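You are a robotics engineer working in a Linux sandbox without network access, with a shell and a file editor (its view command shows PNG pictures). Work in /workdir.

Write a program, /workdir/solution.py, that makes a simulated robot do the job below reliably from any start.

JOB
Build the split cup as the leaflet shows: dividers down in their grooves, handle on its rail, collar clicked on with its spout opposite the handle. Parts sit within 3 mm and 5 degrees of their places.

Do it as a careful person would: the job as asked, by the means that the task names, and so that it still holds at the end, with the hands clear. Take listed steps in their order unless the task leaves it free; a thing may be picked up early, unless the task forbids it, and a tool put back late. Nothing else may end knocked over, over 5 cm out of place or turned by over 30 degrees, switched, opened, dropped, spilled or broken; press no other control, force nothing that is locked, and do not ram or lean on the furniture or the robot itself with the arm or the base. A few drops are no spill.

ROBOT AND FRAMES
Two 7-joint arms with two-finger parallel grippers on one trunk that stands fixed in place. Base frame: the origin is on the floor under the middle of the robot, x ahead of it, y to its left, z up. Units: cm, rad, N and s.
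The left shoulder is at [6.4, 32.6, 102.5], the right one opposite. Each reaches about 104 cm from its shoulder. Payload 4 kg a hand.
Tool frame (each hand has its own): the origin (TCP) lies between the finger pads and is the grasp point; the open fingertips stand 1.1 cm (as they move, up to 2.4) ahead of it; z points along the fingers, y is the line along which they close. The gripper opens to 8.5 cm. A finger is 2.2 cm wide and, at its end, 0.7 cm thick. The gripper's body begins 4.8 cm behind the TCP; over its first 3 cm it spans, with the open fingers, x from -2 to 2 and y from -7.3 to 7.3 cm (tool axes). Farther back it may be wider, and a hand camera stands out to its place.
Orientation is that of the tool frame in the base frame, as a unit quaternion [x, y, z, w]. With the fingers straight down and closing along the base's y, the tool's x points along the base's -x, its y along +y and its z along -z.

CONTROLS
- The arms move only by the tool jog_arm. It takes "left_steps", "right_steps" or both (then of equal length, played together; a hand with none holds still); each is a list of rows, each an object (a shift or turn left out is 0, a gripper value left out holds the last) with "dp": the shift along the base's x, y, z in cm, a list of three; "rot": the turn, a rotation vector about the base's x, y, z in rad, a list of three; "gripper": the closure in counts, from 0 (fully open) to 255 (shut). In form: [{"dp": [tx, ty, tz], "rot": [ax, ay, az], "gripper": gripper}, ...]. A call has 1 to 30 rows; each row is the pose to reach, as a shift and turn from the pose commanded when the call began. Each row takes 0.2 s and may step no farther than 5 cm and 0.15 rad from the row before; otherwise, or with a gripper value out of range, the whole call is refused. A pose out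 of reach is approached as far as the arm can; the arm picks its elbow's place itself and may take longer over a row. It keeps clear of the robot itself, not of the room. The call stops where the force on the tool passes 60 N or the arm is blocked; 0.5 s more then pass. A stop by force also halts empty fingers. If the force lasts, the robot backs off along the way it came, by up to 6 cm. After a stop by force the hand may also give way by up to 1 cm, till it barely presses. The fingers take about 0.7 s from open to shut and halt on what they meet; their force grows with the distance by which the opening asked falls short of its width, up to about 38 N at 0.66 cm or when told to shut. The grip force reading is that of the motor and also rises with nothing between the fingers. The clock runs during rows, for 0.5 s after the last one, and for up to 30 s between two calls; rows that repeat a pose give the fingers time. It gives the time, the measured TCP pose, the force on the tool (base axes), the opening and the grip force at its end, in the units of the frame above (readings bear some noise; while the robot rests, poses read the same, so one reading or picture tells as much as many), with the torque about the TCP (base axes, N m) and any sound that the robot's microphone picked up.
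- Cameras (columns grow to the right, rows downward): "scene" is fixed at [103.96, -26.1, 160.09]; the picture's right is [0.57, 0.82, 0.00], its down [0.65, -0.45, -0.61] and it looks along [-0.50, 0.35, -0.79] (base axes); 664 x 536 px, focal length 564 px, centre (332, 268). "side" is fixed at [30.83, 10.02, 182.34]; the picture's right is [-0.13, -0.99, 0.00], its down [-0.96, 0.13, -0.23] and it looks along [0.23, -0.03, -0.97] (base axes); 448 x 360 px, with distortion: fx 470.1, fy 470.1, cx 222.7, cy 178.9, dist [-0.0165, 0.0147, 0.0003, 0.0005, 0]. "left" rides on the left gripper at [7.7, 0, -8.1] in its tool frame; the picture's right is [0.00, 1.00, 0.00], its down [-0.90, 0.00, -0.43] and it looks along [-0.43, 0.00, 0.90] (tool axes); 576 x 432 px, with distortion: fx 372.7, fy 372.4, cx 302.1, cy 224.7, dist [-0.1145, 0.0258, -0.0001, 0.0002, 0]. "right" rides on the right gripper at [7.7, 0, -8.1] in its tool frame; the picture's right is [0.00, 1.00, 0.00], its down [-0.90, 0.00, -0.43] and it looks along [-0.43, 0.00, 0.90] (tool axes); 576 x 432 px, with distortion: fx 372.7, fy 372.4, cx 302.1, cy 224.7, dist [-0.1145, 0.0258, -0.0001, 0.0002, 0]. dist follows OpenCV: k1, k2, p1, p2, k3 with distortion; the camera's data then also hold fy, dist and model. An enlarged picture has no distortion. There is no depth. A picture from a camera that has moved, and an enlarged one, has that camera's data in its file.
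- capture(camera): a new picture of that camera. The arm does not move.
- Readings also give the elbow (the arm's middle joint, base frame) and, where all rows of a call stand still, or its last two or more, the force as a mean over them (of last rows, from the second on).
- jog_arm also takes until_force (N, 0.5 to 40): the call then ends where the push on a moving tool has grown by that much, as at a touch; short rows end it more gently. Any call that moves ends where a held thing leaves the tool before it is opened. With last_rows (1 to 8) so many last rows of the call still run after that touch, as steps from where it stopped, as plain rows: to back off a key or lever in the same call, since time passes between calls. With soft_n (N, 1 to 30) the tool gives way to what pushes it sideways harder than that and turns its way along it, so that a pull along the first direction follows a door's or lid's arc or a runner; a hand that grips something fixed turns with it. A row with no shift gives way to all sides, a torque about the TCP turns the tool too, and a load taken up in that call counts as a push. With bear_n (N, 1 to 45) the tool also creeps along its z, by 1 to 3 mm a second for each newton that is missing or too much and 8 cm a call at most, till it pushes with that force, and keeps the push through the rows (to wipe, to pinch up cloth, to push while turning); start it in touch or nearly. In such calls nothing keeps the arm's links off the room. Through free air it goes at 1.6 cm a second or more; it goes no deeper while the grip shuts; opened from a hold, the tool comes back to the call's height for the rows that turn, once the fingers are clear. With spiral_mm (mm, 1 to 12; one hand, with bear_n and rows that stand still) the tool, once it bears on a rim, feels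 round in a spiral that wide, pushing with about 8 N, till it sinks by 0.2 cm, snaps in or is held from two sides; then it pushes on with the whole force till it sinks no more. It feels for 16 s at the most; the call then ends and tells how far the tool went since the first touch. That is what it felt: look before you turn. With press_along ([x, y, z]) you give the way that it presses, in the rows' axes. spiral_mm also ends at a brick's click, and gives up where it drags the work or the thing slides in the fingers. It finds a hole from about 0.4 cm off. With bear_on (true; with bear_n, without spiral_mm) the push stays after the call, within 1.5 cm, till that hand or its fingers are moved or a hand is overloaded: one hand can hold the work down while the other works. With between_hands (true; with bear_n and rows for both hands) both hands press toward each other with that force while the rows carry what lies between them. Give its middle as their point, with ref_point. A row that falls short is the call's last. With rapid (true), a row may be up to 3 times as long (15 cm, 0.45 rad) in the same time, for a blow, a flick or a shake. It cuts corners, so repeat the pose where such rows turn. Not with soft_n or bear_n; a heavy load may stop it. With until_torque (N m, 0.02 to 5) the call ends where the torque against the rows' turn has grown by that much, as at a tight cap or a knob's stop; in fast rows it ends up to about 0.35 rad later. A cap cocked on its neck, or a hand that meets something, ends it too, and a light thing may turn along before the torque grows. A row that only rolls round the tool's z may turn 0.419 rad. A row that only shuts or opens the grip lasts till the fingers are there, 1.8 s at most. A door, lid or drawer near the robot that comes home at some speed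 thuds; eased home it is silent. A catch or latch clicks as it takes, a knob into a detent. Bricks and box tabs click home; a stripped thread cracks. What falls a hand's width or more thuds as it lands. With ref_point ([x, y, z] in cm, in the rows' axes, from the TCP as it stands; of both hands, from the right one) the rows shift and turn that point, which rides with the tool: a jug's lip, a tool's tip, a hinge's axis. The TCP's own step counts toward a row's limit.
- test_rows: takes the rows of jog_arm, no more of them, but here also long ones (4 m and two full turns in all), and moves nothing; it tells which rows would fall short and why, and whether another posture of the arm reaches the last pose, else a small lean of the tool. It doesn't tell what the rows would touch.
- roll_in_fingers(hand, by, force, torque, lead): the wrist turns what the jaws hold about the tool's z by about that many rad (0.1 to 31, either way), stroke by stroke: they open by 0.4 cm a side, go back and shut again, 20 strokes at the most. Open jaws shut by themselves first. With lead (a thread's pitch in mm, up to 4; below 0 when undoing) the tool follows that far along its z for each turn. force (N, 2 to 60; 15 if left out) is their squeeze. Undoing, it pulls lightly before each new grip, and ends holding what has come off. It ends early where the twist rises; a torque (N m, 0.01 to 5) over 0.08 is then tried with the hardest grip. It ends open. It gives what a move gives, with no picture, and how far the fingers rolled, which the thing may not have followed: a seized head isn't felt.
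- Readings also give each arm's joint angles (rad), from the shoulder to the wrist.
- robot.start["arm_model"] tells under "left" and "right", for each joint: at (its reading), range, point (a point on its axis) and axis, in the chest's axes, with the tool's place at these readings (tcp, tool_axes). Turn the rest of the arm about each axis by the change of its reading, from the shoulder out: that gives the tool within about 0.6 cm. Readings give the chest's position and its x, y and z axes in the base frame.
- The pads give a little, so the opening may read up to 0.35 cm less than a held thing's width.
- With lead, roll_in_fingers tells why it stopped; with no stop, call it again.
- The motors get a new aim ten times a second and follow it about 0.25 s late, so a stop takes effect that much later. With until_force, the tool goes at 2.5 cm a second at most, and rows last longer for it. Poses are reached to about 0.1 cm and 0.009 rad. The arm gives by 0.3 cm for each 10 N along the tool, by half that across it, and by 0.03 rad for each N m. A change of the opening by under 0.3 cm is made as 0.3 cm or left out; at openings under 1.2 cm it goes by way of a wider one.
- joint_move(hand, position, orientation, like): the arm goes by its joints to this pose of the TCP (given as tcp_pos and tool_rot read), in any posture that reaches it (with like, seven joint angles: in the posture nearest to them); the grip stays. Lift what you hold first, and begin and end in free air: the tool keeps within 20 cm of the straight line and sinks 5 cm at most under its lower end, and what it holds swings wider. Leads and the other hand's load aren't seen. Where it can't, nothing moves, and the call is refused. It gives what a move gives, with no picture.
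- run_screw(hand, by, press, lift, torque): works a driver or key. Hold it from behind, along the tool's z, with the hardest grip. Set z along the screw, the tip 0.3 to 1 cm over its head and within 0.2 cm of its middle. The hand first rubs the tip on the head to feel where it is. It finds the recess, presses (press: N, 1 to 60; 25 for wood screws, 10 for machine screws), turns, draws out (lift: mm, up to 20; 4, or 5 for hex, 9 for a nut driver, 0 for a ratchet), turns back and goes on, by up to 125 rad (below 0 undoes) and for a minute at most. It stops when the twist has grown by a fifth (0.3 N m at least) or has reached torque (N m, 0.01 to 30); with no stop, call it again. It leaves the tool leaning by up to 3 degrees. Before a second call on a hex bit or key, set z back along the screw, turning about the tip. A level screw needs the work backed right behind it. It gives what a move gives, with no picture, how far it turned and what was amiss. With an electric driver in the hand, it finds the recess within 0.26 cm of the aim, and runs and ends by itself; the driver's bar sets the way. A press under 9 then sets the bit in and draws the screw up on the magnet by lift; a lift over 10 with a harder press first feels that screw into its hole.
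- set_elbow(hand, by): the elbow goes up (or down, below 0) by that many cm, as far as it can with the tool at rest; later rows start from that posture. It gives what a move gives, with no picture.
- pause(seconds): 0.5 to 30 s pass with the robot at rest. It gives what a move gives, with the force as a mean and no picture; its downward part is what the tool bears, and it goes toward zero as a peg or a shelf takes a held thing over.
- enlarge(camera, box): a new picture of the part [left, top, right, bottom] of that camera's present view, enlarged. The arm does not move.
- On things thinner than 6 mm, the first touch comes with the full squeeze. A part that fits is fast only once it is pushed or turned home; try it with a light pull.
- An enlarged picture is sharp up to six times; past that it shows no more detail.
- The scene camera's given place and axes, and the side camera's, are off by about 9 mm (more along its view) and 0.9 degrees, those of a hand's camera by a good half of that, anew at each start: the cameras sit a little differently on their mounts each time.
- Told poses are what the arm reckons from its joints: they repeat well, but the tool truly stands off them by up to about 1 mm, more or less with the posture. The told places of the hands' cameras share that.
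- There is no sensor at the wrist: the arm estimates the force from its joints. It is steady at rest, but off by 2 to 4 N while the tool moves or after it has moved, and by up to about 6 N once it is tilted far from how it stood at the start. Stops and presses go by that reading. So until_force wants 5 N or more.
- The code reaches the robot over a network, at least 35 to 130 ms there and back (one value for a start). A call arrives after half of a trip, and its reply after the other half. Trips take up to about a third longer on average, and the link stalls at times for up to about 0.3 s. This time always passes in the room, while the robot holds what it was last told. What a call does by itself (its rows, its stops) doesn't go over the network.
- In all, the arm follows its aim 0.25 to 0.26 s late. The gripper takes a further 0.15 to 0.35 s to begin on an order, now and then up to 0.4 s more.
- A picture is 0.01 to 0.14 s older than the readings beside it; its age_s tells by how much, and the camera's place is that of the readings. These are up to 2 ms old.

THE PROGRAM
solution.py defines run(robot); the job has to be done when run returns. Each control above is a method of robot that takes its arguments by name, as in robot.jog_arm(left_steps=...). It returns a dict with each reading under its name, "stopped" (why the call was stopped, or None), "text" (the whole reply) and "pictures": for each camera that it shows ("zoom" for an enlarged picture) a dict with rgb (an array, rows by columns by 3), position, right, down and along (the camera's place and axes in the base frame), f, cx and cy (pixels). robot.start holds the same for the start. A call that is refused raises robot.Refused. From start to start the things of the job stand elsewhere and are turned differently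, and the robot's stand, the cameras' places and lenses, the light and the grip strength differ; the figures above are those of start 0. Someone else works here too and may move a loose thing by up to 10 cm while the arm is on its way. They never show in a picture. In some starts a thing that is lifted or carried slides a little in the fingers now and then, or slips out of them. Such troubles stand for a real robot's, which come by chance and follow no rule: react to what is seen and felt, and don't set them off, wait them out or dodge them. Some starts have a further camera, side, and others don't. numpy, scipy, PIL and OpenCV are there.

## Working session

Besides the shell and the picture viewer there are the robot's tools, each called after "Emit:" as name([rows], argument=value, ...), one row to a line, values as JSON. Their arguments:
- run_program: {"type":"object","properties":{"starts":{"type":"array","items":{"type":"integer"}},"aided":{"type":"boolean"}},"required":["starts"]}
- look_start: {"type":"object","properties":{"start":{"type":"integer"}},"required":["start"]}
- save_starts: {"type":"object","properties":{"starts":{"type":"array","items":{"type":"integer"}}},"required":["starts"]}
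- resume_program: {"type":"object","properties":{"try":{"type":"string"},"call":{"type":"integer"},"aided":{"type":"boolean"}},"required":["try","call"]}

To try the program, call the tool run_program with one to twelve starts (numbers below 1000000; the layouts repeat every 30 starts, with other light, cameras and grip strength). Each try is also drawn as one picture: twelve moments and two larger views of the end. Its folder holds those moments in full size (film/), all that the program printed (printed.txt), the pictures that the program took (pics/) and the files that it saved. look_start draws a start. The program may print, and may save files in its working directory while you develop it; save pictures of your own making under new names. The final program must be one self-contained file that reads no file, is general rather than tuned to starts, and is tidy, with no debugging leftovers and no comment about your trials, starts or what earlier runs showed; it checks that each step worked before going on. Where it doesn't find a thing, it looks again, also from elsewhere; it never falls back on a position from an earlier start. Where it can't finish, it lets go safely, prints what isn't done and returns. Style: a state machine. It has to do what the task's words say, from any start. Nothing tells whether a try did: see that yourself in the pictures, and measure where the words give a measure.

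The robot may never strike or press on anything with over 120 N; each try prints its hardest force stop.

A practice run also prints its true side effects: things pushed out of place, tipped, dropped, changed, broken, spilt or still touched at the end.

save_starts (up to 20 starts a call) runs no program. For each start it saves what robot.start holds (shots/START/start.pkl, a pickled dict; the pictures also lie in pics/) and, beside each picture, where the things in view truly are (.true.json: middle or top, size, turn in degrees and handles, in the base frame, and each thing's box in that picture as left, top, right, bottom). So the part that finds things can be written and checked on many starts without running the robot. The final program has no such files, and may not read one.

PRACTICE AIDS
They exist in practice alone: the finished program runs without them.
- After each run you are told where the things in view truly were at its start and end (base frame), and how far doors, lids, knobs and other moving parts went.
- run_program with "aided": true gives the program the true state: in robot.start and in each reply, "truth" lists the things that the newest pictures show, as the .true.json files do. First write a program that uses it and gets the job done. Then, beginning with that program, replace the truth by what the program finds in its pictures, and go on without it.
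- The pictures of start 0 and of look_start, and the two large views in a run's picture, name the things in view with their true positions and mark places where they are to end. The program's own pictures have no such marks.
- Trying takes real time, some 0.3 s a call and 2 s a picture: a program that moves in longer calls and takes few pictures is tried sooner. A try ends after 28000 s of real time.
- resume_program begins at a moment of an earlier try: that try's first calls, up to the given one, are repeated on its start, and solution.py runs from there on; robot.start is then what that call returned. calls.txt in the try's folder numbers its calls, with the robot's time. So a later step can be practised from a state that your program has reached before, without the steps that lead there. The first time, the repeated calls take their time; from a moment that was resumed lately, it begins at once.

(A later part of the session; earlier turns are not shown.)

```bash
cd /workdir; cat src/i_job.py | head -420
```

```text
# ---------------------------------------------------------------- the job

SURVEY_POSES = ((45, 0, 114, 0), (56, 14, 112, 0), (50, 30, 114, 15))  # x, y outward, z, heading
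CUP_VIEWS = ((30, 25, 34), (70, 5, 28), (115, 15, 25), (170, -25, 22), (220, 0, 23),
             (270, 10, 21), (315, 28, 28))  # heading from the bearing, pitch, distance
PART_VIEWS = ((28, 27), (60, 2), (125, 10), (-35, 15))  # heading from the part's face, pitch
RAIL_HEADING, FARTHEST_CUP = rad(-115), 67.5
HOVER, PINCH_DEPTH, MOST_SLIDE = 0.5, 0.8, 2.0
TOUCH = 7.0
PROBES = ((0, 0), (0, 0.13), (0, -0.13), (0.11, 0), (-0.11, 0), (0, 0.25), (0, -0.25))
PUSHES = ((10, 0.5), (15, 2.7))  # force, and how far short of its aim the part may stop at that force
FINE, NEAR, ROUGH, WIDE = (0.2, 0.1), (0.4, 0.2, 0.1), (0.6, 0.4, 0.2), (1.5, 0.8, 0.4, 0.2, 0.1)
HELD_GUESSES = ((0, 0, FINE), (0, 0, NEAR), (0.6, 0, NEAR), (1.2, 0, NEAR), (0, 0, WIDE),  # sunk, swung
                *((sunk, swung, WIDE) for sunk in (0.5, 1.7, 3) for swung in (0, 18, -18)))
PRESS_STEP, PRESS_DEPTH = 0.2, 3.0
HELD_SPREAD = (0.6, 0.05, 0.6, 0.015, 0.2, 0.015)
SLID = (0.5, 0.5, 0.08, 1e-4, 1e-4, 1e-4)
NUDGED = (0.15, 0.15, 0.08, 1e-4, 1e-4, 0.02)
LOOSE = (0.2, 0.2, 0.2, 0.02, 0.02, 0.02)
TABLE_LEVELS, CUP_LEVELS = (0, 0.45, 0.9, 2.0, 3.3), np.arange(0.4, 11.5, 0.7)  # where a part may rest
PATIENCE = 30  # setbacks and detours
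MISHAPS = (Setback, ValueError, IndexError, TypeError)  # the latter arise from pictures that show too little


class Goal(NamedTuple):
    """A pose to take a thing to, and how awkward it is to go on from there."""

    frame: np.ndarray
    then: object = None  # the state that takes it there
    twin: np.ndarray = None  # if this is its seat, how it is turned in it
    cost: float = 0.0


class Plan(NamedTuple):
    """Which arm takes a thing by which grasp, and where to."""

    arm: Arm
    grasp: Grasp
    goal: Goal
    cost: float


def cheapest(plans):
    return min((plan for plan in plans if plan and plan.cost < math.inf),
               key=lambda plan: plan.cost, default=None)


class Job:
    """The state machine: each state is a method that returns the next one."""

    def __init__(self, robot):
        self.link = Link(robot)
        self.bench = Bench(self.link)
        self.cup = self.bench.cup
        self.overview = []
        self.calibrated = []
        self.thing = self.plan = None
        self.views = []
        self.surveys = self.times_kept = 0
        self.patience = PATIENCE

    def run(self):
        state = self.unfold
        while state and self.patience > 0:
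            note("STATE", state.__name__, self.thing and self.thing.name, "t", self.link.readings["t"])
            try:
                state = state()
            except MISHAPS as setback:
                note("" if isinstance(setback, Setback) else "CRASH " + _tb.format_exc())
                print(f"setback in {state.__name__}: {setback}")
                state, self.patience = self.recover, self.patience - 1
        if state:
            self.give_up()

    def holders(self):
        return [arm for arm in self.bench.arms if arm.load]

    def free_arms(self):
        return [arm for arm in self.bench.arms if not arm.load]

    @staticmethod
    def nearest(thing, arms):
        return min(arms, key=lambda arm: math.dist(thing.centre, arm.shoulder))

    # ---- getting to know the bench

    def unfold(self):
        for arm in self.bench.arms:
            arm.unfold()
        return self.survey

    def survey(self):
        """Takes wide pictures from high up and finds the leaflet, the cup and the parts."""
        bench, views = self.bench, []
        aside = np.array([2, -3, 1]) * (0, -1, 1)[self.surveys % 3]
        self.surveys += 1
        for arm in self.free_arms():
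            bench.make_way(arm)
            arm.grip(OPEN)
            for *place, heading in SURVEY_POSES:
                place = (place + aside) * (1, arm.side, 1)
                bench.travel(arm, tool_down(place, rad(heading) * arm.side, rad(13)))
                views.append(bench.view(arm))
        bench.leaflet = bench.leaflet or find_leaflet(
            [(a, b) for a, b in itertools.pairwise(views) if a.mount is b.mount])
        if bench.leaflet is None:
            raise Setback("the leaflet was not found")
        bench.set_cup(self.find_cup(views))
        if not self.calibrated:
            bench.table = self.cup.frame[2, 3]
        self.overview = views if len(views) > len(SURVEY_POSES) else []
        self.map_bench()
        return self.inspect if self.nearest(self.cup, self.free_arms()) in self.calibrated else self.calibrate

    def find_cup(self, views):
        """Roughly where the cup stands, told by the collar that covers it or by its rim."""
        bench, collar, last_seen = self.bench, self.bench.collar, self.cup.frame
        turn = UP * (0 if last_seen is None else heading_of(last_seen[:3, 0]))
        if self.thing is collar:
            rest, grid = shift(z=bench.table) @ collar.seat, Grid(self.cup.centre - 12, self.cup.centre + 12, 0.5)
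            score, frame = search(collar.shape, collar.tint, [rest], views, grid)[0]
            note("collar on cup", score, desc(frame), off(collar, frame))
            if score > 0.58:
                return pose((*frame[:2, 3], bench.table), turn)
        tables = np.array([bench.table] if self.calibrated else TABLE_HEIGHTS)
        grid = Grid((35, -50), (self.leaflet_foot(tables.mean()), 50), 0.2)
        score, rim = find_rim(views, grid, tables + CUP_HEIGHT)
        note("rim", score, rim)
        if score > 0.2:
            return pose(rim - UP * CUP_HEIGHT, turn)
        if self.thing not in bench.parts:
            raise Setback("the cup was not found")
        return last_seen

    def leaflet_foot(self, z):
        normal, offset = self.bench.leaflet
        return -(offset + normal[2] * z) / normal[0]

    def map_bench(self, known=()):
        """Finds the table's edge, the boards and, roughly, the loose parts in the overview."""
        bench, views = self.bench, self.overview
        if not views:
            return
        foot = self.leaflet_foot(bench.table)
        if self.cup.seat is None:
            bench.edge = find_table_edge(views, Grid((foot - 35, -25), (foot - 16, 35), 0.4), bench.table)
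        grid = bench.grid = Grid((bench.edge, -60), (foot, 60), 0.5)
        masks = [tint_mask(view, "wood").astype(np.float32) for view in views]
        wood = grid.blend(views, masks, bench.table + BOARD_THICKNESS, doubt=0.1) > 0.35
        bench.wood = fill_boards(wood)
        loose = [part for part in bench.parts if not part.seated and part not in known]
        for part in loose:
            part.frame = None
        for _, alike in itertools.groupby(loose, key=lambda part: part.tint):
            self.find_loose(list(alike))
        standing = [part.frame for part in bench.dividers
                    if part in loose and part.frame is not None and part.frame[2, 2] > 0.99]
        if len(standing) == len(bench.dividers) or not bench.slots:
            bench.slots = [pose(frame[:3, 3], UP * heading_of(frame[:3, 0])) for frame in standing]
        note("table", bench.table, "edge", bench.edge, "foot", foot)

    def find_loose(self, alike):
        """Finds parts that look alike in the overview, and puts the handiest of them first."""
        bench, grid, views = self.bench, self.bench.grid, self.overview
        likely = np.where(bench.wood, 1, 0.88) * (grid.distance(self.cup.frame[:3, 3]) > 5)
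        missed = [place for part in alike for place in part.missed]
        for place in missed:
            likely[grid.distance(place) < 5] *= 0.8
        for part in alike:
            lies = part.lies if self.thing in alike else part.lies[:2]
            rests = [part.resting(way, bench.table + 0.6) for way in lies]
            found = search(part.shape, part.tint, rests, views, grid, likely, bench.look_alikes(part))
            if found[0][0] > (0.1 if self.thing in alike else 0.33):
                bench.block(views, bench.bodies())
                guesses = part.distinct([frame for score, frame in found if score > 0.8 * found[0][0]])
                tilted, agreement = fit_any(part.model, views, guesses, ROUGH[:2])
                level = fit(part.model, views, guesses[0], UPRIGHT, ROUGH[:2])
                part.frame, _ = best_fit([(guesses[0], 0.5), level, (tilted, agreement - 0.1)])
                note("coarse", part.name, round(found[0][0], 2), desc(part.frame), round(_, 2), off(part, part.frame))
        seen = sorted((part for part in alike if part.frame is not None), key=lambda part: (
            sum(math.dist(part.centre, place) < 1 for place in missed), part.centre[0]))
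        for part, frame in itertools.zip_longest(alike, [part.frame for part in seen]):
            part.frame = frame

    def calibrate(self):
        """Goes round the empty cup with a hand's camera, to measure it and how that camera sits."""
        bench, cup, views = self.bench, self.cup, []
        arm = self.nearest(cup, [arm for arm in bench.arms if arm not in self.calibrated])
        bench.make_way(arm)
        for standpoint in CUP_VIEWS:
            views.append(self.look_at_cup(arm, *standpoint, margin=1.5))
            bench.block(views, [])
            centre_on_rim(views[-1], cup.frame)
            frame, _ = fit(bench.cup_model(RIM), views, cup.frame, UNTURNED, ROUGH, mount=arm.mount)
            agreement = fit(bench.cup_model(RIM), views[-1:], frame, SLID, FINE)[1]
            note("view", round(agreement, 2), desc(frame), mdesc(arm.mount.error))
            if agreement < 0.5:
                arm.mount.error = np.eye(4)
                raise Setback("the cup is not where it was")
            bench.set_cup(frame)
        self.measure_cup(views, arm.mount)
        bench.table = cup.frame[2, 3]
        self.calibrated.append(arm)
        self.map_bench()
        return self.choose

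    def inspect(self):
        """Measures the cup anew from close by, and sees whether the part in work is in or on it."""
        bench, cup, part = self.bench, self.cup, self.thing
        arm = self.nearest(cup, self.free_arms())
        bench.make_way(arm)
        views = self.views = [self.look_at_cup(arm, *standpoint, margin=4) for standpoint in CUP_VIEWS[:3]]
        missing = part in bench.parts and not self.holders()
        if missing:
            part.seated, part.frame = False, None
            self.measure_loose(part, cup.centre)
        bench.block(views, bench.bodies(but=(cup,)))
        frame, agreement = best_fit([fit(model, views, shift(*aside) @ cup.frame, UNTURNED, ROUGH)
                                     for model in (bench.cup_model(RIM)[:1], bench.cup_model(RIM))
                                     for aside in ((0, 0), (0.9, 0), (-0.9, 0), (0, 0.9), (0, -0.9))])
        if agreement < 0.7 and part is cup:  # it may have come down on a board's edge
            frame, agreement = fit(bench.cup_model(RIM), views, frame, TILTED, WIDE)
        note("inspect", round(agreement, 2), desc(frame))
        if agreement < 0.45:
            raise Setback("the cup is not where it was")
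        bench.set_cup(frame)
        self.measure_cup(views)
        on_cup = missing and (self.settle(part, views) or part.frame is not None)
        self.map_bench(known=[part] if on_cup else [])
        return self.choose

    def look_at_cup(self, arm, turn, pitch, distance, margin):
        heading = arm.bearing(self.cup.centre) + arm.side * rad(turn)
        return self.bench.look(arm, self.cup, heading, rad(pitch), distance, margin)

    def measure_cup(self, views, mount=None):
        """Finds how the cup is turned, and then its exact pose."""
        bench, cup, groups = self.bench, self.cup, (RIM, RIBS)
        bench.block(views, [(cup.shape, cup.frame)])
        turned = best_turn(bench.cup_model(RIBS, RAIL), cup.frame, views)
        turned, _ = best_fit([bench.fit_cup(views, turned @ spin(z=turn), groups, UPRIGHT, (0.15,))
                              for turn in (0, 0.05, -0.05)])
        bench.fit_cup(views, turned, groups, UPRIGHT, (0.15, 0.1), mount=mount)
        note("mount", views[0].mount is bench.arms[0].mount and "left" or "right", mdesc(views[0].mount.error), "-", desc(cup.frame), off(cup, cup.frame))

    def settle(self, part, views):
        """Tells from the pictures whether the part sits in its place."""
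        clicked = part is self.bench.collar and self.link.snapped
        part.seated = self.bench.shows_seated(views, part) or clicked
        self.bench.set_cup(self.cup.frame)
        return part.seated

    # ---- deciding what comes next

    def choose(self):
        bench, cup, self.overview = self.bench, self.cup, []
        if self.holders():
            return self.plan.goal.then
        empty = not any(part.frame is not None and bench.is_over_cup(part.centre) for part in bench.parts)
        if cup.seat is None or (empty and any(np.greater(apart(cup.frame, cup.seat), (1.5, rad(20))))):
            self.thing = cup
            return self.plan_cup
        if len(self.calibrated) < 2:
            return self.calibrate
        self.thing = next((part for part in bench.parts if not part.seated), bench.collar)
        if not self.thing.seated:
            return self.locate
        return self.finish if self.link.snapped else self.press

    def cup_spots(self, radius):
        """Bare spots for the cup, and how awkward each is for the two arms to build on."""
        bench = self.bench
        spots, room = bench.level_spots(radius, but=bench.built())
        if len(spots) == 0:
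            raise Setback("there is no free spot for the cup")
        awkward = bench.reach(spots) + 1.3 * bench.brink(spots) + 2 * np.maximum(0, 12 - room)
        return spots, awkward + np.maximum(0, spots[:, 0] - FARTHEST_CUP)

    def plan_cup(self):
        """Picks the handiest spot for the cup, with the rail toward the robot."""
        spots, awkward = self.cup_spots(6.5)
        self.cup.seat = pose(spots[awkward.argmin()], (0, 0, RAIL_HEADING))
        self.plan = self.best_plan(self.cup, self.calibrated, [Goal(self.cup.seat, self.set_down)], rise=1.5)
        if self.plan is None:
            raise Setback("the cup is out of reach")
        self.views = []
        return self.approach

    def locate(self):
        """Measures the part from close by and plans how to take it."""
        bench, part = self.bench, self.thing
        if part.frame is None:
            raise Setback(f"the {part.name} was not found")
        arm = self.nearest(part, bench.arms)
        bench.make_way(arm)
        bearing, self.views = arm.bearing(part.centre), []
        face = wrap(2 * (heading_of(part.frame[:3, 1]) - bearing)) / 2
        for turn, pitch in PART_VIEWS:
            heading = bearing + np.clip(face, -0.4, 0.4) + arm.side * rad(turn)
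            self.views = self.views[-1:] + [bench.look(arm, part, heading, rad(pitch), 26, margin=3)]
            if len(self.views) == 2 and self.measure_loose(part, part.centre):
                break
        else:
            part.missed += (part.centre,)
            raise Setback(f"the {part.name} is not where it was")
        self.measure_neighbours(part)
        self.plan = self.plan_part(part)
        if self.plan is None:
            part.missed, bench.balked = (*part.missed, part.centre), []
            raise Setback(f"the {part.name} cannot be taken as it lies")
        return self.approach

    def guess_poses(self, part, centre):
        """The likeliest poses of the part near this point in the latest close views."""
        bench, views = self.bench, self.views
        levels, reach = (CUP_LEVELS, 4.5) if bench.is_over_cup(centre) else (TABLE_LEVELS, 3)
        rests = [part.resting(way, bench.table + z) for way in part.lies for z in levels]
        grid = Grid(centre - reach, centre + reach, 0.2)
        found = search(part.shape, part.tint, rests, views, grid, others=bench.look_alikes(part))
        guesses = part.distinct([frame for _, frame in found])
        if part is not bench.collar:
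            return guesses
        tilts = [np.eye(4)] + [pose(UP * 0.4, rad(10) * toward(rad(way))) for way in range(0, 360, 60)]
        ring, _ = best_fit([fit([Edges(part.shape, (BODY,))], views, guesses[0] @ tilt, TILTED,
                                (1.0, 0.7, 0.4, 0.2)) for tilt in tilts])
        turned = [best_turn([Edges(part.shape, groups)], ring, views, 2.5) for groups in ((SPOUT,), None)]
        return [*turned, ring]

    def measure_loose(self, part, centre, enough=0.72):
        """Fits the part, near this point, to the latest close views. Returns whether they show it."""
        taken = [apply(frame, part.middle) for _, frame in self.bench.look_alikes(part)]
        frame, agreement = fit_any(
            part.model, self.views, self.guess_poses(part, centre), (0.6, 0.4, 0.2, 0.1),
            lambda frame: all(math.dist(apply(frame, part.middle), place) > 0.7 for place in taken))
        note("loose", part.name, round(agreement, 2), agreement and desc(frame), agreement and off(part, frame))
        if agreement + 0.15 * self.bench.is_in_slot(frame) < enough:
            return False
        part.frame = max((frame @ twin for twin in part.twins), key=lambda twin: twin[2, 2])
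        return True

    def measure_neighbours(self, part):
        """Where a divider has fallen, looks for one that touches the part and may hide behind it."""
        bench = self.bench
        for other in bench.dividers:
            if other is not part and not other.seated and not (bench.is_in_slot(part.frame)
                                                               and bench.is_in_slot(other.frame)):
                bench.block(self.views, bench.bodies(but=(other,)))
                self.measure_loose(other, part.centre, enough=0.87)

    def effort(self, arm, thing, frames, opening):
        """How awkward these tool poses are; infinite if one is out of reach or not clear."""
        strain = max(arm.strain(frame) for frame in frames)
        if strain > 1:
            return math.inf
        around, under = self.bench.clearances(arm, frames, opening, but=(thing,))
        room = min(around, under + 0.15)  # the fingertips may graze the table
        return 4 * strain ** 2 + max(0, 0.6 - room) if room > 0.05 else math.inf

    def best_plan(self, thing, arms, goals, rise, source=None, grasps=None):
        """The easiest way to take the thing from the source to one of the goals, or None."""
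        bench, best = self.bench, None
        source = thing.frame if source is None else source
        lift = shift(z=bench.lift_height(thing, source))
        grasps = sorted(thing.grasps if grasps is None else grasps, key=lambda grasp: grasp.cost)
        for grasp, arm in itertools.product(grasps, arms):
            if best and best.cost <= grasp.cost + min(goal.cost for goal in goals):
                break
            take = source @ grasp.frame
            if take[2, 2] > -0.3 or arm.strain(take) > 1 or bench.is_balked(source @ grasp.tips):
                continue
            ends = [(goal, [shift(z=z) @ goal.frame @ grasp.held for z in (0, rise)]) for goal in goals]
            ends = [(goal, poses) for goal, poses in ends
                    if poses[0][2, 2] < -0.3 and max(map(arm.strain, poses)) <= 1]
            if not ends or bench.clearances(arm, [take], grasp.width, but=(thing,))[0] < 0:
                continue
            approach = [take, take @ shift(z=-BACK_OFF)]
            if bench.other(arm).load and bench.separation(arm, approach, grasp.opening)[0] < 0.3:
                continue
            cost = grasp.cost + self.effort(arm, thing, [*approach, lift @ take], grasp.opening)
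            if cost < (best.cost if best else math.inf):
                best = cheapest([best] + [
                    Plan(arm, grasp, goal, cost + goal.cost + self.effort(arm, thing, poses, grasp.width)
                         + 0.3 * abs(arm.posture(take)[2] - arm.posture(poses[0])[2]))
                    for goal, poses in ends])
        return best

    def plan_part(self, part):
        """The most direct of the plans that bring the part nearer to its seat, or None."""
        return (self.plan_taking(part) or self.plan_clearing(part, self.plan_taking)
                or self.plan_laying(part) or self.plan_clearing(part, self.plan_laying))

    def plan_taking(self, part):
        restage = self.plan_hand_over if part.pinches else self.plan_standing
        return self.plan_seating(part, self.bench.arms) or restage(part)

    def plan_seating(self, part, arms, source=None):
        seats = [Goal(self.cup.frame @ shift(z=part.drop) @ part.seat @ twin, self.align, twin)
                 for twin in part.twins]
        return self.best_plan(part, arms, seats, part.entry + ABOVE, source)

    def stages(self, part, arms, frames, then):
        """As goals, those of the poses from which one of these arms can take the part to its seat."""
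        frames = [frame for frame in frames if self.bench.has_room(part, frame)]
        plans = [self.plan_seating(part, arms, frame) for frame in frames]
        return [Goal(frame, then, cost=plan.cost) for frame, plan in zip(frames, plans) if plan]

    def free_spots(self, part):
        """A few level spots near the part, in reach and with room round them, the best first."""
        bench = self.bench
        spots, room = bench.level_spots(np.ptp(part.box[:, 0]) / 2 + 2, but=(part,), on_wood=True)
        awkward = bench.reach(spots) + 2 * bench.brink(spots) + 3 * np.maximum(0, 11 - room)
        awkward += np.linalg.norm(spots - part.centre, axis=1)
        return spots[awkward.argsort()][:60:12]

    def plan_standing(self, part):
        """A plan to stand the part on a free spot from which it can be taken to its seat."""
        arms, lying = self.bench.arms, part.frame
        for x, y, z in self.free_spots(part):
            goals = self.stages(part, arms, [shift(x, y) @ part.resting(spin(z=rad(turn)), z)
                                             for turn in range(0, 360, 30)], self.set_down)
```

```bash
cd /workdir; sed -n 421,776p src/i_job.py
```

```text
            plans = [self.best_plan(part, arms, goals, ABOVE, lying @ twin) for twin in part.twins]
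            for twin, plan in zip(part.twins, plans):
                if plan and plan is cheapest(plans):
                    part.frame = lying @ twin
                    return plan
        return None

    def plan_hand_over(self, part):
        """A plan to lift the fallen part and hold its tab out to the other hand, close by."""
        bench, (x, y, _) = self.bench, part.centre
        if not self.best_plan(part, bench.arms, [Goal(part.frame)], 0, grasps=part.pinches):
            return None
        spots = [np.array([max(x, bench.edge + 8), y, bench.table + 1]), *self.free_spots(part)]
        places = [spot + UP * height for spot in spots for height in (5, 8, 11, 15)]
        for place in sorted(places, key=lambda place: math.dist(place, part.centre) + place[2]):
            plans = []
            for taker in bench.arms:
                frames = [pose(place, UP * rad(turn) * taker.side) @ spin(y=rad(45)) @ spin(z=rad(face))
                          @ shift(z=-3) for turn in (65, 90, 115) for face in (90, -90, 0, 180)]
                goals = [goal._replace(cost=goal.cost + 2 * apart(goal.frame, part.frame)[1])
                         for goal in self.stages(part, [taker], frames, self.hand_over)]
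                plans.append(self.best_plan(part, [bench.other(taker)], goals, ABOVE, grasps=part.pinches))
            if cheapest(plans):
                return cheapest(plans)
        return None

    def plan_laying(self, part):
        """A plan to take the hemmed-in part out and lay it down where it is easily picked up."""
        bench, goals = self.bench, []
        easy = [grasp for grasp in part.pinches if abs(grasp.frame[1, 2]) > 0.98] or part.grasps
        for spot, turn, tilt in itertools.product(self.free_spots(part), range(0, 360, 45), (90, -90)):
            frame = shift(*spot[:2]) @ part.resting(spin(z=rad(turn)) @ spin(x=rad(tilt)), spot[2])
            plan = bench.has_room(part, frame) and self.best_plan(part, bench.arms, [Goal(frame)], 0, frame, easy)
            if plan:
                far = math.dist(spot, part.centre) + bench.reach([spot])[0]
                goals.append(Goal(frame, self.set_down, cost=3 * plan.cost + far / 4))
        return goals and self.best_plan(part, bench.arms, goals, ABOVE, grasps=part.plucks)

    def plan_clearing(self, part, plan_next):
        """A plan to draw the cup aside, by its wall or by a divider in it, so that the next plan works."""
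        bench, here, tried = self.bench, self.cup.frame, []
        if bench.is_over_cup(part.centre):
            return None
        spots, awkward = self.cup_spots(CUP_OUTER + 0.7)
        awkward -= 2 * np.minimum(np.linalg.norm(spots - part.centre, axis=1), 16)
        for spot in spots[awkward.argsort()]:
            room = bench.room(np.linspace(here[:3, 3], spot, 9) + UP * 0.3, bench.built())
            if (room.min() < min(room[0] - 0.1, RAIL_X + 1) or len(tried) > 11
                    or any(math.dist(spot, other) < 2.5 for other in [here[:3, 3], *tried])):
                continue
            tried.append(spot)
            way = shift(*(spot - here[:3, 3])[:2])
            bench.set_cup(way @ here)
            works = plan_next(part)
            bench.set_cup(here)
            for thing in bench.built() if works else ():
                plan = self.best_plan(thing, bench.arms, [Goal(way @ thing.frame, self.drag)], ABOVE)
                if plan:
                    self.thing, self.views = thing, []
                    return plan
        return None

    # ---- moving a thing

    def approach(self):
        """Brings the fingers in front of the thing, where it rests or in the other hand."""
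        bench, thing, arm, grasp = self.bench, self.thing, self.plan.arm, self.plan.grasp
        note("plan", arm.name, round(self.plan.cost, 2), "grasp", mdesc(grasp.frame), grasp.width, "goal", desc(self.plan.goal.frame), self.plan.goal.then.__name__)
        grasp.cost += 1.5  # should this grasp fail, another one is preferred
        if not bench.other(arm).load:
            bench.make_way(arm)
        arm.grip(grasp.opening)
        bench.travel(arm, thing.frame @ grasp.frame @ shift(z=-BACK_OFF))
        self.confirm(arm, self.cup if thing.seated else thing)
        arm.move(thing.frame @ grasp.frame @ shift(z=-BACK_OFF))
        return self.drag if self.plan.goal.then == self.drag else self.pick

    def drag(self):
        """Grips the cup, or a divider in it, and draws it along the table."""
        arm, way = self.plan.arm, self.plan.goal.frame[:2, 3] - self.thing.frame[:2, 3]
        self.close_fingers(pinch=False)
        gripped_at = arm.frame
        arm.feel(shift(*way) @ arm.aim, 2 * TOUCH)
        note("dragged", way, (arm.frame - gripped_at)[:3, 3], arm.gap, arm.reading("wrist_force"))
        self.cup.seat = shift(*(arm.frame - gripped_at)[:2, 3]) @ self.cup.frame
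        self.bench.set_cup(self.cup.seat)
        self.thing, self.patience = self.cup, self.patience - 1
        arm.release()
        return self.inspect

    def pick(self):
        """Grips the thing and lifts it, or has the other hand let go of it."""
        bench, thing, arm, grasp = self.bench, self.thing, self.plan.arm, self.plan.grasp
        other, pinch, take = bench.other(arm), grasp not in thing.grasps, thing.frame @ grasp.frame
        self.close_fingers(pinch)
        arm.load, arm.grasp, arm.taken_from, self.times_kept = thing, grasp, thing.frame, 0
        arm.least_gap = max(arm.gap / 3, pinch * (grasp.width - 1))
        arm.in_hand = inverse(grasp.held @ inverse(take) @ arm.frame if pinch else grasp.held)
        if other.load:
            other.release()
        else:
            arm.move(shift(z=bench.lift_height(thing, thing.frame)) @ arm.aim, pace=0.7)
        note("lifted", arm.gap, arm.reading("wrist_force"))
        return self.plan.goal.then

    def close_fingers(self, pinch):
        """Feels its way to the planned grasp, grips, and makes sure that the fingers hold the thing."""
        thing, arm, grasp = self.thing, self.plan.arm, self.plan.grasp
        take = thing.frame @ grasp.frame
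        if not arm.feel(take, TOUCH) or (pinch and apart(take, arm.frame)[0] < 1):
            if pinch:
                arm.feel(take @ shift(z=PINCH_DEPTH), TOUCH - 1, pace=0.15)
                note("pinch", mdesc(inverse(take) @ arm.frame), arm.gap, arm.reading("wrist_force"))
            arm.grip(grasp.width - 1.3 if pinch else SHUT)
            note("gripped", arm.gap, arm.reading("gripper_force"), arm.reading("wrist_force"), mdesc(inverse(take) @ arm.frame))
            if -min(0.5 * grasp.width, 1) < arm.gap - grasp.width < min(0.8 * grasp.width, 0.6):
                return
        self.bench.balked += [thing.frame @ grasp.tips] * pinch
        arm.grip(grasp.opening)
        arm.back_off()
        raise Setback(f"the fingers did not close on the {thing.name}")

    def confirm(self, arm, thing):
        """Measures the thing once more, with the camera of the hand that is about to take it."""
        bench, is_cup = self.bench, thing is self.cup
        view = bench.view(arm, surround(apply(thing.frame, thing.outline), 1.0))
        model = bench.cup_model(RIM, RIBS) if is_cup else thing.model
        for earlier in self.views:
            earlier.looseness = 3.0
        for views, spans, enough in ((self.views + [view], NEAR, 0.4), ([view], WIDE[1:], 0.7)):
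            frame, _ = fit(model, views, thing.frame, NUDGED if is_cup else LOOSE, spans)
            note("before grasp", round(agreement_at(model, [view], frame), 2), mdesc(inverse(thing.frame) @ frame), off(thing, frame))
            if agreement_at(model, [view], frame) > enough:
                thing.frame = frame
                return bench.set_cup(self.cup.frame)
        raise Setback(f"the {thing.name} has been moved")

    def set_down(self):
        self.put(self.plan.arm, self.plan.goal.frame)
        self.patience -= 1
        return self.choose

    def put(self, arm, frame):
        """Sets what the hand holds down at this pose."""
        bench, thing, target = self.bench, arm.load, frame @ inverse(arm.in_hand)
        bench.make_way(arm)
        bench.travel(arm, bench.holding_over(arm, frame))
        arm.feel(shift(z=-0.4) @ target, TOUCH - 1, pace=0.25)
        note("set down", mdesc(inverse(frame) @ thing.frame), arm.gap)
        arm.release()
        thing.frame = frame

    def hand_over(self):
        """Holds the part out to the other hand and plans how that one takes it to its seat."""
        bench, part, giver = self.bench, self.thing, self.plan.arm
        taker = bench.other(giver)
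        bench.travel(giver, self.plan.goal.frame @ inverse(giver.in_hand))
        self.views = [bench.view(giver, surround(apply(part.frame, part.outline), 1.5))]
        if giver.grasp.width < 1:  # held by its faces, it shows this camera only its edge
            self.views.append(bench.look(taker, part, taker.bearing(part.centre), rad(28), 26))
        self.measure_held(giver, self.views)
        self.plan = self.plan_seating(part, [taker])
        if self.plan is None:
            raise Setback(f"the {part.name} cannot be handed over")
        return self.approach

    def sight_cup(self, arm, part):
        """Measures the cup anew with both cameras; returns their pictures of it and the part."""
        bench, cup = self.bench, self.cup
        points = np.vstack([apply(cup.frame, cup.shape.points[cup.shape.groups == OUTER_RIM]),
                            apply(part.frame, part.outline)])
        views = [bench.view(a, surround(points, 0.8)) for a in (arm, bench.other(arm))]
        views[1].looseness = 3.0
        before, groups = shift(z=bench.table - cup.frame[2, 3]) @ cup.frame, (RIM, RIBS, RAIL)
        slid, _ = fit(bench.cup_model(RIM), views, before, SLID, (0.9, 0.5))
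        guess, _ = best_fit([bench.fit_cup(views, guess, groups, NUDGED, (0.25, 0.15))
                             for guess in (before, slid)])
        _, agreement = bench.fit_cup(views, guess, groups, NUDGED, (0.25, 0.15, 0.1), register=True)
        note("cup", round(agreement, 2), mdesc(inverse(before) @ cup.frame), off(cup, cup.frame))
        if agreement < 0.3:
            bench.set_cup(before)
            raise Setback("the cup has been moved")
        return views

    def over_seat(self, height):
        """The pose of the part in work this far above its seat."""
        return self.cup.frame @ shift(z=height) @ self.thing.seat @ self.plan.goal.twin

    def align(self):
        """Holds the part just over its seat while the other hand's camera watches from the side."""
        bench, part, arm = self.bench, self.thing, self.plan.arm
        bench.make_way(arm)
        bench.travel(arm, self.over_seat(part.entry + ABOVE) @ inverse(arm.in_hand))
        self.watch(bench.other(arm), part)
        self.measure_held(arm, self.sight_cup(arm, part))
        aside = pose(self.cup.frame[:3, 0] * part.standoff)
        arm.move(aside @ self.over_seat(part.entry + ABOVE) @ inverse(arm.in_hand))
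        if arm.feel(aside @ self.over_seat(part.entry + HOVER) @ inverse(arm.in_hand), TOUCH):
            raise Setback(f"the {part.name} met something above its seat")
        for _ in range(4):
            self.measure_held(arm, self.sight_cup(arm, part))
            hover = self.over_seat(part.entry + HOVER)
            distance, angle = apart(hover, arm.aim @ arm.in_hand)
            arm.move(hover @ inverse(arm.in_hand), pace=0.5)
            if distance < 0.2 and angle < 0.03:
                return self.insert
        raise Setback(f"the {part.name} does not come to rest over its seat")

    def measure_held(self, arm, views):
        """Measures the part in the fingers, where it may have slid."""
        part, pivot, fits = arm.load, inverse(arm.in_hand), []
        for sunk, swung, spans in HELD_GUESSES:
            guess = shift(z=-sunk) @ arm.frame @ spin(y=rad(swung)) @ arm.in_hand
            fits.append(fit(part.model, views, guess, HELD_SPREAD, spans, pivot))
            if len(fits) > 2 and best_fit(fits)[1] > 0.8:
                break
        frame, agreement = best_fit(fits)
        note("held", round(agreement, 2), "moved", mdesc(inverse(part.frame) @ frame), "to seat", self.plan.goal.twin is not None and mdesc(inverse(self.over_seat(0)) @ frame), off(part, frame), [round(f[1], 2) for f in fits])
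        if agreement < 0.55:
            raise Setback(f"the {part.name} is not seen in the fingers")
        part.frame, arm.in_hand = frame, inverse(arm.frame) @ frame
        if apart(inverse(arm.in_hand), arm.grasp.held)[0] > MOST_SLIDE and part not in self.bench.dividers:
            raise Setback(f"the {part.name} has slid too far in the fingers")

    def watch(self, arm, part):
        bench, cup = self.bench, self.cup
        entry = cup.frame @ shift(z=part.entry) @ part.seat
        points = apply(entry, part.outline[part.outline[:, 2] < 3])
        across = min((heading_of(k * cup.frame[:3, 1]) for k in (1, -1)), key=abs)
        heading = (across + arm.bearing(cup.centre)) / 2
        arm.grip(OPEN)
        bench.face(arm, points, heading, rad(32), 27, but=(cup, *bench.parts))

    def insert(self):
        """Feels the part into its place, trying a little to the side where it lands on an edge."""
        part, arm = self.thing, self.plan.arm

        def tool_at(height, aside):
            return pose(self.cup.frame[:3, :2] @ aside) @ self.over_seat(height) @ inverse(arm.in_hand)

        def short_of(height, aside, force, pace):
            arm.feel(tool_at(height, aside), force, pace)
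            note("lower", round(height, 2), aside, mdesc(inverse(self.over_seat(0)) @ part.frame), arm.reading("wrist_force"), arm.reading("wrist_torque"))
            return part.frame[2, 3] - self.over_seat(height)[2, 3]

        self.link.snapped = False
        for probe in PROBES:
            arm.move(tool_at(part.entry + HOVER, probe), pace=0.5)
            if short_of(max(part.entry - 1.3, part.drop - 0.1), probe, TOUCH, 0.15) < 0.4:
                break
        else:
            raise Setback(f"the {part.name} did not enter")
        if not part.drop and all(short_of(-0.3, probe, force, 0.4) > slack for force, slack in PUSHES):
            raise Setback(f"the {part.name} did not go down")
        arm.release()
        part.seated = part is self.bench.collar
        return self.check

    def check(self):
        """Makes sure that the part sits in its place, and takes the watching arm away."""
        part, arm = self.thing, self.plan.arm
        if not self.settle(part, self.sight_cup(arm, part)):
            raise Setback(f"the {part.name} is not seen in its place")
        self.bench.make_way(arm)
        return self.choose

    def plan_press(self):
        """A pose in the collar's frame for each hand, at opposite points of its wall."""
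        bench, collar, plans = self.bench, self.bench.collar, []
        for angle in (45, 60, 90, 120, 135, 225, 240, 270, 300, 315):
            leftward, choices = collar.frame[1, :3] @ toward(rad(angle)), []
            if leftward < 0:
                continue
            for arm, side in zip(bench.arms, (0, 180)):
                choices.append(min(
                    ((touch, cost + self.effort(
                        arm, collar, [shift(z=z) @ collar.frame @ touch for z in (0, ABOVE)], SHUT))
                     for touch, cost in collar_presses(rad(angle + side))), key=lambda choice: choice[1]))
            touches, costs = zip(*choices)
            plans.append((touches, sum(costs) + 10 * (1 - leftward)))
        touches, cost = min(plans, key=lambda plan: plan[1])
        note("press plan", [round(p[1], 1) for p in plans], [mdesc(t) for t in touches])
        if cost == math.inf:
            raise Setback("the collar cannot be reached to press it home")
        return touches

    def press(self):
        """Presses the collar with both hands, at opposite sides, until it clicks."""
        bench, collar = self.bench, self.bench.collar
        touches = self.plan_press()
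        bench.withdraw()
        for arm, touch in zip(bench.arms, touches):
            arm.grip(SHUT)
            bench.travel(arm, shift(z=ABOVE) @ collar.frame @ touch)
        views = self.sight_cup(self.plan.arm, collar)
        seen, _ = fit(collar.model, views, collar.frame, NUDGED, NEAR)
        note("before press", _, mdesc(inverse(collar.frame) @ seen), off(collar, seen))
        if apart(seen, collar.frame)[1] > rad(4):
            raise Setback("the collar has turned on the cup")
        for arm, touch in zip(bench.arms, touches):
            arm.move(shift(z=HOVER) @ collar.frame @ touch, pace=1.0)
        for _ in range(round(PRESS_DEPTH / PRESS_STEP)):
            stopped = bench.lift_both(-PRESS_STEP)
            note("   press", [(mdesc(inverse(collar.frame @ t) @ a.frame), a.gap, a.reading("wrist_force")) for a, t in zip(bench.arms, touches)])
            if stopped or self.link.snapped:
                break
        for _ in range(3):
            bench.lift_both(min(4, (collar.frame @ touches[0])[2, 3] + ABOVE - bench.arms[0].aim[2, 3]))
        if not self.link.snapped:
            raise Setback("the collar did not click")
        return self.check

    # ---- ends

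    def let_go(self):
        """Lowers what a hand holds until it rests, and opens."""
        for arm in self.holders():
            arm.feel(shift(z=self.bench.table - arm.aim[2, 3]) @ arm.aim, TOUCH, pace=0.25)
            arm.release()

    def recover(self):
        """Takes the hands out of the work, to look at everything again.

        A divider held by its tab stays in the hand, but only twice; all else is put back and taken anew.
        """
        self.times_kept += 1
        try:
            self.bench.withdraw()
            if self.times_kept > 2 or not all(arm.load in self.bench.dividers and arm.grasp in arm.load.grasps
                                              for arm in self.holders()):
                self.put_back()
        except NoWay:
            self.let_go()
        self.bench.withdraw()
        return self.survey

    def finish(self):
        self.bench.withdraw()
        print("the split cup is built")

    def put_back(self):
        for arm in self.holders():
            self.put(arm, arm.taken_from)

    def give_up(self):
        """Puts down what is in hand, takes the arms away and tells what is left to do."""
        for step in (self.bench.withdraw, self.put_back, self.let_go, self.bench.withdraw):
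            with contextlib.suppress(*MISHAPS):
                step()
        undone = [f"{part.name} not in place" for part in self.bench.parts if not part.seated]
        undone += ["collar not clicked on"] * (not self.link.snapped)
        print("not done:", ", ".join(undone) or "the arms are not parked")


def run(robot):
    Job(robot).run()
```

```bash
cd /workdir; cat src/h_bench.py
```

```text
# ---------------------------------------------------------------- the bench: what stands where

BOARD_THICKNESS, LEAFLET_HEIGHT = 0.9, 29.0
SLOT_TOP, SLOT_HALF, LIFT, ABOVE = 3.3, (2.7, 1.4), 5.2, 3.0
SAFE_DEPTH = 12.5  # how far from the table's edge a falling part stays on the table
BERTHS = ((2, 2.5, 3), (0.3, 0.5, 0.8))  # from things, table and other arm: ample, and barely enough
TABLE_HEIGHTS = range(68, 85)
SEATED_SPREAD = (0.1, 0.1, 0.1, 1e-4, 1e-4, 0.02)
SIGHT = np.array([-math.sin(rad(21)), 0.0, math.cos(rad(21))])


class Bench:
    """The table and all on it, and moves and viewpoints that keep clear of them."""

    def __init__(self, link):
        self.link = link
        self.arms = [Arm(link, "left"), Arm(link, "right")]
        self.cup, self.handle, self.collar = make_cup(), make_handle(), make_collar()
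        self.dividers = [make_divider(colour, side) for colour in GROOVES for side in (1, -1)]
        self.parts = self.dividers + [self.handle, self.collar]
        self.table = max(TABLE_HEIGHTS)
        self.edge = self.leaflet = self.grid = self.wood = None
        self.slots = []  # the poses of the blocks in which the dividers stand at first
        self.balked = []  # the poses of the fingertips at which a pinch has failed

    def other(self, arm):
        return self.arms[arm is self.arms[0]]

    def bodies(self, but=()):
        things = [t for t in [self.cup] + self.parts if t.frame is not None and t not in but]
        return [(thing.shape, thing.frame) for thing in things]

    def built(self):
        """The cup and the parts that sit on it."""
        return [self.cup] + [part for part in self.parts if part.seated]

    def look_alikes(self, part):
        return self.bodies(but=[t for t in [self.cup] + self.parts if t is part or t.tint != part.tint])

    def is_over_cup(self, point):
        return math.dist(point[:2], self.cup.frame[:2, 3]) < CUP_OUTER + 1

    def is_in_slot(self, frame):
        return frame is not None and frame[2, 2] > 0.99 and any(
            math.dist(frame[:3, 3], slot[:3, 3]) < 0.6 for slot in self.slots)

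    def is_balked(self, tips):
        return any(apart(tips, other)[0] < 1.2 and abs(tips[:3, 1] @ other[:3, 1]) > 0.8
                   for other in self.balked)

    def set_cup(self, frame):
        self.cup.frame = frame
        for part in self.parts:
            if part.seated:
                part.frame = frame @ part.seat

    def cup_model(self, *groups):
        """These groups of the cup's edges, each for itself, and the parts that sit on it."""
        return ([Edges(self.cup.shape, (group,)) for group in groups]
                + [Edges(part.shape, (BODY,), part.seat) for part in self.parts if part.seated])

    def fit_cup(self, views, guess, groups, spread, spans, **options):
        """Fits the cup, with the parts that sit on it, and keeps the result as its pose."""
        self.set_cup(guess)
        self.block(views, self.bodies())
        frame, agreement = fit(self.cup_model(*groups), views, guess, spread, spans, **options)
        self.set_cup(frame)
        self.block(views, self.bodies())
        return frame, agreement

    def shows_seated(self, views, part):
        """Whether the pictures show the part in its place on the cup."""
        seat = self.cup.frame @ part.seat
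        frame, agreement = fit(part.model, views, seat, SEATED_SPREAD, (0.3, 0.15, 0.1))
        telling = [Edges(part.shape, (SPOUT,))] if part is self.collar else part.model
        agreement = min(agreement, agreement_at(telling, views, frame))
        note("check", part.name, round(agreement, 2), mdesc(inverse(seat) @ frame), off(part, frame))
        aside, above = np.split((inverse(seat) @ frame)[:3, 3], [2])
        return (agreement > 0.5 and np.linalg.norm(aside) < 0.25 and abs(above[0]) < 0.3
                and apart(seat, frame)[1] < rad(3))

    def floor(self, points):
        """The height of the table, or of a board or slot block on it, under each point."""
        if self.wood is None:
            return self.table + BOARD_THICKNESS
        cells = np.round((points[:, :2] - self.grid.low) / self.grid.cell).astype(int)
        cells = np.clip(cells, 0, self.grid.size - 1)
        heights = BOARD_THICKNESS * self.wood[cells[:, 0], cells[:, 1]]
        for slot in self.slots:
            heights[(np.abs(apply(inverse(slot), points)[:, :2]) < SLOT_HALF).all(1)] = SLOT_TOP
        return self.table + heights

    def room(self, points, but=()):
        """How far each point is from the leaflet, what lies behind it, and all things."""
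        room = np.full(len(points), np.inf)
        if self.leaflet:
            normal, offset = self.leaflet
            room = np.maximum(points @ normal + offset, points[:, 2] - self.table - LEAFLET_HEIGHT)
        for shape, frame in self.bodies(but):
            local = apply(inverse(frame), points)
            near = np.linalg.norm(local, axis=1) < 24
            if near.any():
                room[near] = np.minimum(room[near], shape.distance(local[near]))
        return room

    def clearances(self, arm, frames, gap=None, but=()):
        """The least room that the hand and its load have at these poses: to things, and under them."""
        spheres = arm.hand_at(frames, gap)
        points, radii = spheres[:, :3], spheres[:, 3]
        return ((self.room(points, (arm.load, *but)) - radii).min(),
                (points[:, 2] - self.floor(points) - radii).min())

    def clearance(self, arm, frames, gap=None, but=()):
        return min(self.clearances(arm, frames, gap, but))

    def has_room(self, thing, frame):
        """Whether the thing is clear of all else at this pose."""
        points = apply(frame, thing.bulk)
        return self.room(points, (thing,)).min() > 1.2 and (points[:, 2] - self.floor(points)).min() > -0.15

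    def separation(self, arm, frames, gap=None):
        """The least room between the arms at these poses: at either hand, and from limb to limb."""
        other = self.other(arm)
        hand = arm.hand_at(frames, gap)
        limbs = np.concatenate([arm.limb_spheres(*arm.limbs(frame)) for frame in frames])
        their_hand = other.hand_at([other.frame])
        their_limbs = other.limb_spheres(other.reading("elbow"), other.limbs(other.frame)[1])
        return (min(room_between(hand, their_hand), room_between(hand, their_limbs),
                    room_between(limbs, their_hand)), room_between(limbs, their_limbs))

    def reach(self, points):
        """How far each point is from the farther shoulder."""
        return cdist(points, [arm.shoulder for arm in self.arms]).max(1)

    def brink(self, points):
        """A penalty for each point from which a falling part might go over the table's edge."""
        return (np.maximum(0, self.edge + SAFE_DEPTH - points[:, 0]) / 2.5) ** 2

    def raised(self, arm, frame, height):
        """The pose, lifted to this height over the table; righted and drawn in as the arm needs."""
        high = arm.within_reach(shift(z=max(0, self.table + height - frame[2, 3])) @ frame)
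        easy = tool_down(high[:3, 3] - 12 * toward(arm.bearing(high[:3, 3])), heading_of(-high[:3, 0]))
        return next((step for step in [high] + straight(high, easy, 1.0)
                     if arm.posture(step)[1] < MOST_BEND), high)

    def low_routes(self, arm, target):
        """Routes that keep a load low, and away from the table's edge, for most of the way."""
        def risk(route):
            total = 0
            for a, b in itertools.pairwise(route):
                points, (distance, angle) = np.linspace(a[:3, 3], b[:3, 3], 5), apart(a, b)
                weights = 1 + np.maximum(0, points[:, 2] - lower[2, 3]) / 3 + 2 * self.brink(points)
                total += max(distance, 8 * angle) * weights.mean()
            return total

        lower, upper = sorted((arm.aim, target), key=lambda frame: frame[2, 3])
        routes = [[lower, shift(z=over) @ lower, shift(z=over) @ upper, upper] for over in (0, 1, 2)]
        way = lower[:3, 3] - upper[:3, 3]
        for lane, turn, distance, over in itertools.product(
                (0, 4.2, -4.2), (0, 25, -25, 50, -50), (8, 11, 14), (0, 3)):
            aside = toward(heading_of(way) + rad(turn)) * min(distance, np.linalg.norm(way[:2]))
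            top, foot = pose(aside + UP * over) @ upper, pose(aside + UP * way[2]) @ upper
            along = [lower, shift(x=lane) @ lower, pose(foot[:3, 3], rotvec(lower))]
            routes += [[*along, *turned, top, shift(z=over) @ upper, upper] for turned in ([foot], [])]
        nearest = min(self.edge + 3, lower[0, 3], upper[0, 3])
        routes = [route for route in routes if all(frame[0, 3] >= nearest for frame in route)]
        return [route[1:] if upper is target else route[-2::-1] for route in sorted(routes, key=risk)]

    def high_routes(self, arm, target):
        """Routes that lead over all things, the lowest first."""
        ends = (arm.aim, target)
        for height in (16, 20, 26, 32)[not arm.load:]:
            high = [self.raised(arm, frame, height) for frame in ends]
            yield [*high, target]
            upright = [arm.within_reach(tool_down(frame[:3, 3], heading_of(-frame[:3, 0]))) for frame in high]
            yield [high[0], *upright, high[1], target]
        for drawn in (0.8, 0.6):
            between = (arm.aim[:3, 3] + target[:3, 3]) / 2
            between = arm.shoulder + (between - arm.shoulder) * drawn
            between[2] = self.table + 30
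            turns = [tool_down(between, heading_of(-frame[:3, 0])) for frame in ends]
            yield [self.raised(arm, arm.aim, 26), *turns, self.raised(arm, target, 26), target]

    def find_way(self, arm, target):
        """The legs of the first route that is clear and in reach, or None."""
        def margins(frames):
            return np.array([*self.clearances(arm, frames), self.separation(arm, frames)[0]])

        def clear(routes, needed):
            for route in routes:
                route = [b for a, b in itertools.pairwise([arm.aim, *route]) if max(apart(a, b)) > 0.01]
                if all((margins(leg) > needed).all() for leg in arm.legs(route, pace=1.5)):
                    yield route

        at_ends = np.minimum(margins([arm.frame]), np.maximum(margins([target]), (0, 0, 0.7))) - 0.2
        for needed in np.minimum(at_ends, BERTHS):
            low = itertools.islice(clear(self.low_routes(arm, target) if arm.load else [[target]], needed), 12)
            for route in itertools.chain(low, clear(self.high_routes(arm, target), needed)):
                legs = arm.legs(route, pace=2.0 if arm.load else 4.0)
                if arm.can_follow(legs):
                    note("route", arm.load and [(f[:3, 3] - (self.edge, 0, self.table)).round(1).tolist() for f in [arm.aim] + route])
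                    return legs
        return None

    def travel(self, arm, target):
        arm.raise_elbow()
        legs = self.find_way(arm, target)
        if legs is None and not arm.load and self.is_parked(self.other(arm)):
            note("untangle", arm.name, arm.reading("joint angles"))
            self.lift_clear(arm, 32)
            if self.clearance(arm, [arm.frame]) > 10:
                arm.unfold()
                legs = self.find_way(arm, target)
        if legs is None:
            raise NoWay(f"no clear way for the {arm.name} arm to {target[:3, 3].round()}")
        for leg in legs:
            arm.go(leg)

    def lift_clear(self, arm, height):
        """Takes the hand straight up out of the work, to this height over the table."""
        if arm.aim[2, 3] < self.table + height:
            arm.follow(straight(arm.aim, self.raised(arm, arm.aim, height), 1.5))

    def lift_both(self, height):
        """Moves both hands up, or down, together. Returns whether they were stopped."""
        targets = [shift(z=height) @ arm.aim for arm in self.arms]
        left, right = (arm.rows([target]) for arm, target in zip(self.arms, targets))
        stopped = self.link.call("jog_arm", **left, **right, until_force=30)["stopped"]
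        for arm, target in zip(self.arms, targets):
            arm.aim = arm.frame if stopped else target
        return bool(stopped)

    def lift_height(self, thing, frame):
        """How far the thing has to rise from this pose to come free of a slot or the cup."""
        if thing is self.cup:
            return 1.5
        local = apply(inverse(self.cup.frame) @ frame, thing.outline)
        on_cup = np.hypot(local[:, 0], local[:, 1]).min() < RAIL_X
        return max(LIFT, on_cup * (CUP_HEIGHT + ABOVE - local[:, 2].min()))

    def holding_over(self, arm, frame):
        """The tool pose at which the load hangs just free over this pose."""
        return shift(z=self.lift_height(arm.load, frame)) @ frame @ inverse(arm.in_hand)

    def parking(self, arm):
        """Where the arm waits: out at its side, or with a load over the place it came from."""
        if arm.load:
            return self.holding_over(arm, arm.taken_from)
        return tool_down((36, 46 * arm.side, 108), rad(70) * arm.side)

    def is_parked(self, arm):
        return apart(arm.aim, self.parking(arm))[0] < 1

    def park(self, arm):
        if not self.is_parked(arm):
            height = self.holding_over(arm, arm.load.frame)[2, 3] - self.table if arm.load else 17
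            self.lift_clear(arm, min(height, 22))
            self.travel(arm, self.parking(arm))

    def make_way(self, arm):
        """Parks the other arm; if this one bars its way out, this one goes first."""
        other = self.other(arm)
        if not self.is_parked(other) and self.find_way(other, self.parking(other)) is None:
            with contextlib.suppress(Setback):
                self.park(arm)
        self.park(other)

    def withdraw(self):
        """Parks both arms, the one that is deeper in the work last."""
        deeper = min(self.arms, key=lambda arm: self.clearance(arm, [arm.frame]))
        self.make_way(deeper)
        self.park(deeper)

    def viewpoints(self, arm, points, heading, pitch, distance, but):
        """Clear tool poses, the nearest to the wish first, from which the camera sees the points."""
        other, middle = self.other(arm), points.mean(0)
        bodies = self.bodies(but) + [(hand_shape(other.gap), other.frame)]
        wishes = itertools.product(range(-180, 180, 15), range(-40, 41, 10), (0, 4, 8, 14, -4))
        for turn, tip, farther in sorted(
                wishes, key=lambda w: (w[0] / 35) ** 2 + (w[1] / 18) ** 2 + (w[2] / 7) ** 2):
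            frame = tool_down((0, 0, 0), heading + rad(turn), np.clip(pitch + rad(tip), -0.7, 0.9))
            eye = middle - frame[:3, :3] @ SIGHT * (distance + farther)
            frame[:3, 3] = eye - frame[:3, :3] @ arm.tool_to_camera[:3, 3]
            if (arm.strain(frame) < 0.8 and self.clearance(arm, [frame]) > 2.5
                    and min(self.separation(arm, [frame])) > 3.5
                    and in_sight(eye, points, bodies).mean() > 0.7):
                yield frame

    def face(self, arm, points, heading, pitch, distance, but):
        """Takes the camera to a view of the points; the things in `but` may hide some of them."""
        for frame in itertools.islice(self.viewpoints(arm, points, heading, pitch, distance, but), 0, 25, 6):
            with contextlib.suppress(NoWay):
                return self.travel(arm, frame)
        raise Setback(f"the {arm.name} camera has no view of {points.mean(0).round()}")

    def view(self, arm, points=None):
        """A picture from where the arm is, of these points or of all in its sight."""
        hands = [(hand_shape(a.gap), a.frame) for a in (arm, self.other(arm))]
        return View(arm.picture(points), arm.mount, hands + self.bodies())

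    def block(self, views, bodies):
        """Tells the views which bodies, besides the hands, may hide things."""
        for view in views:
            view.blockers = view.blockers[:2] + bodies

    def look(self, arm, thing, heading, pitch, distance, margin=1.5):
        """Takes the camera to a view of the thing and returns its picture."""
        points = apply(thing.frame, thing.outline)
        hiding = [thing] + self.built() * self.is_over_cup(thing.centre)
        self.face(arm, points, heading, pitch, distance, but=hiding)
        return self.view(arm, surround(points, margin))

    def level_spots(self, radius, but=(), on_wood=False):
        """Points with this much level top round them, and how far each is from other things."""
        spots = []
        for area, z in ((~self.wood, 0), (self.wood, BOARD_THICKNESS))[:1 + on_wood]:
            inner = ndimage.distance_transform_edt(np.pad(area, 1))[1:-1, 1:-1] * self.grid.cell
            keep = (inner > radius)[::2, ::2]
            spots.append(np.c_[self.grid.x[::2, ::2][keep], self.grid.y[::2, ::2][keep],
                               np.full(keep.sum(), self.table + z)])
        spots = np.vstack(spots)
        slots = [np.linalg.norm(spots - slot[:3, 3], axis=1) - SLOT_HALF[0] for slot in self.slots]
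        return spots, np.min([self.room(spots + UP * 2, but), *slots], 0)


def room_between(a, b):
    """The least gap between two sets of spheres."""
    return (cdist(a[:, :3], b[:, :3]) - a[:, 3:] - b[:, 3]).min()


def surround(points, margin):
    return np.concatenate([points + margin * step for step in np.r_[np.eye(3), -np.eye(3)]])
```

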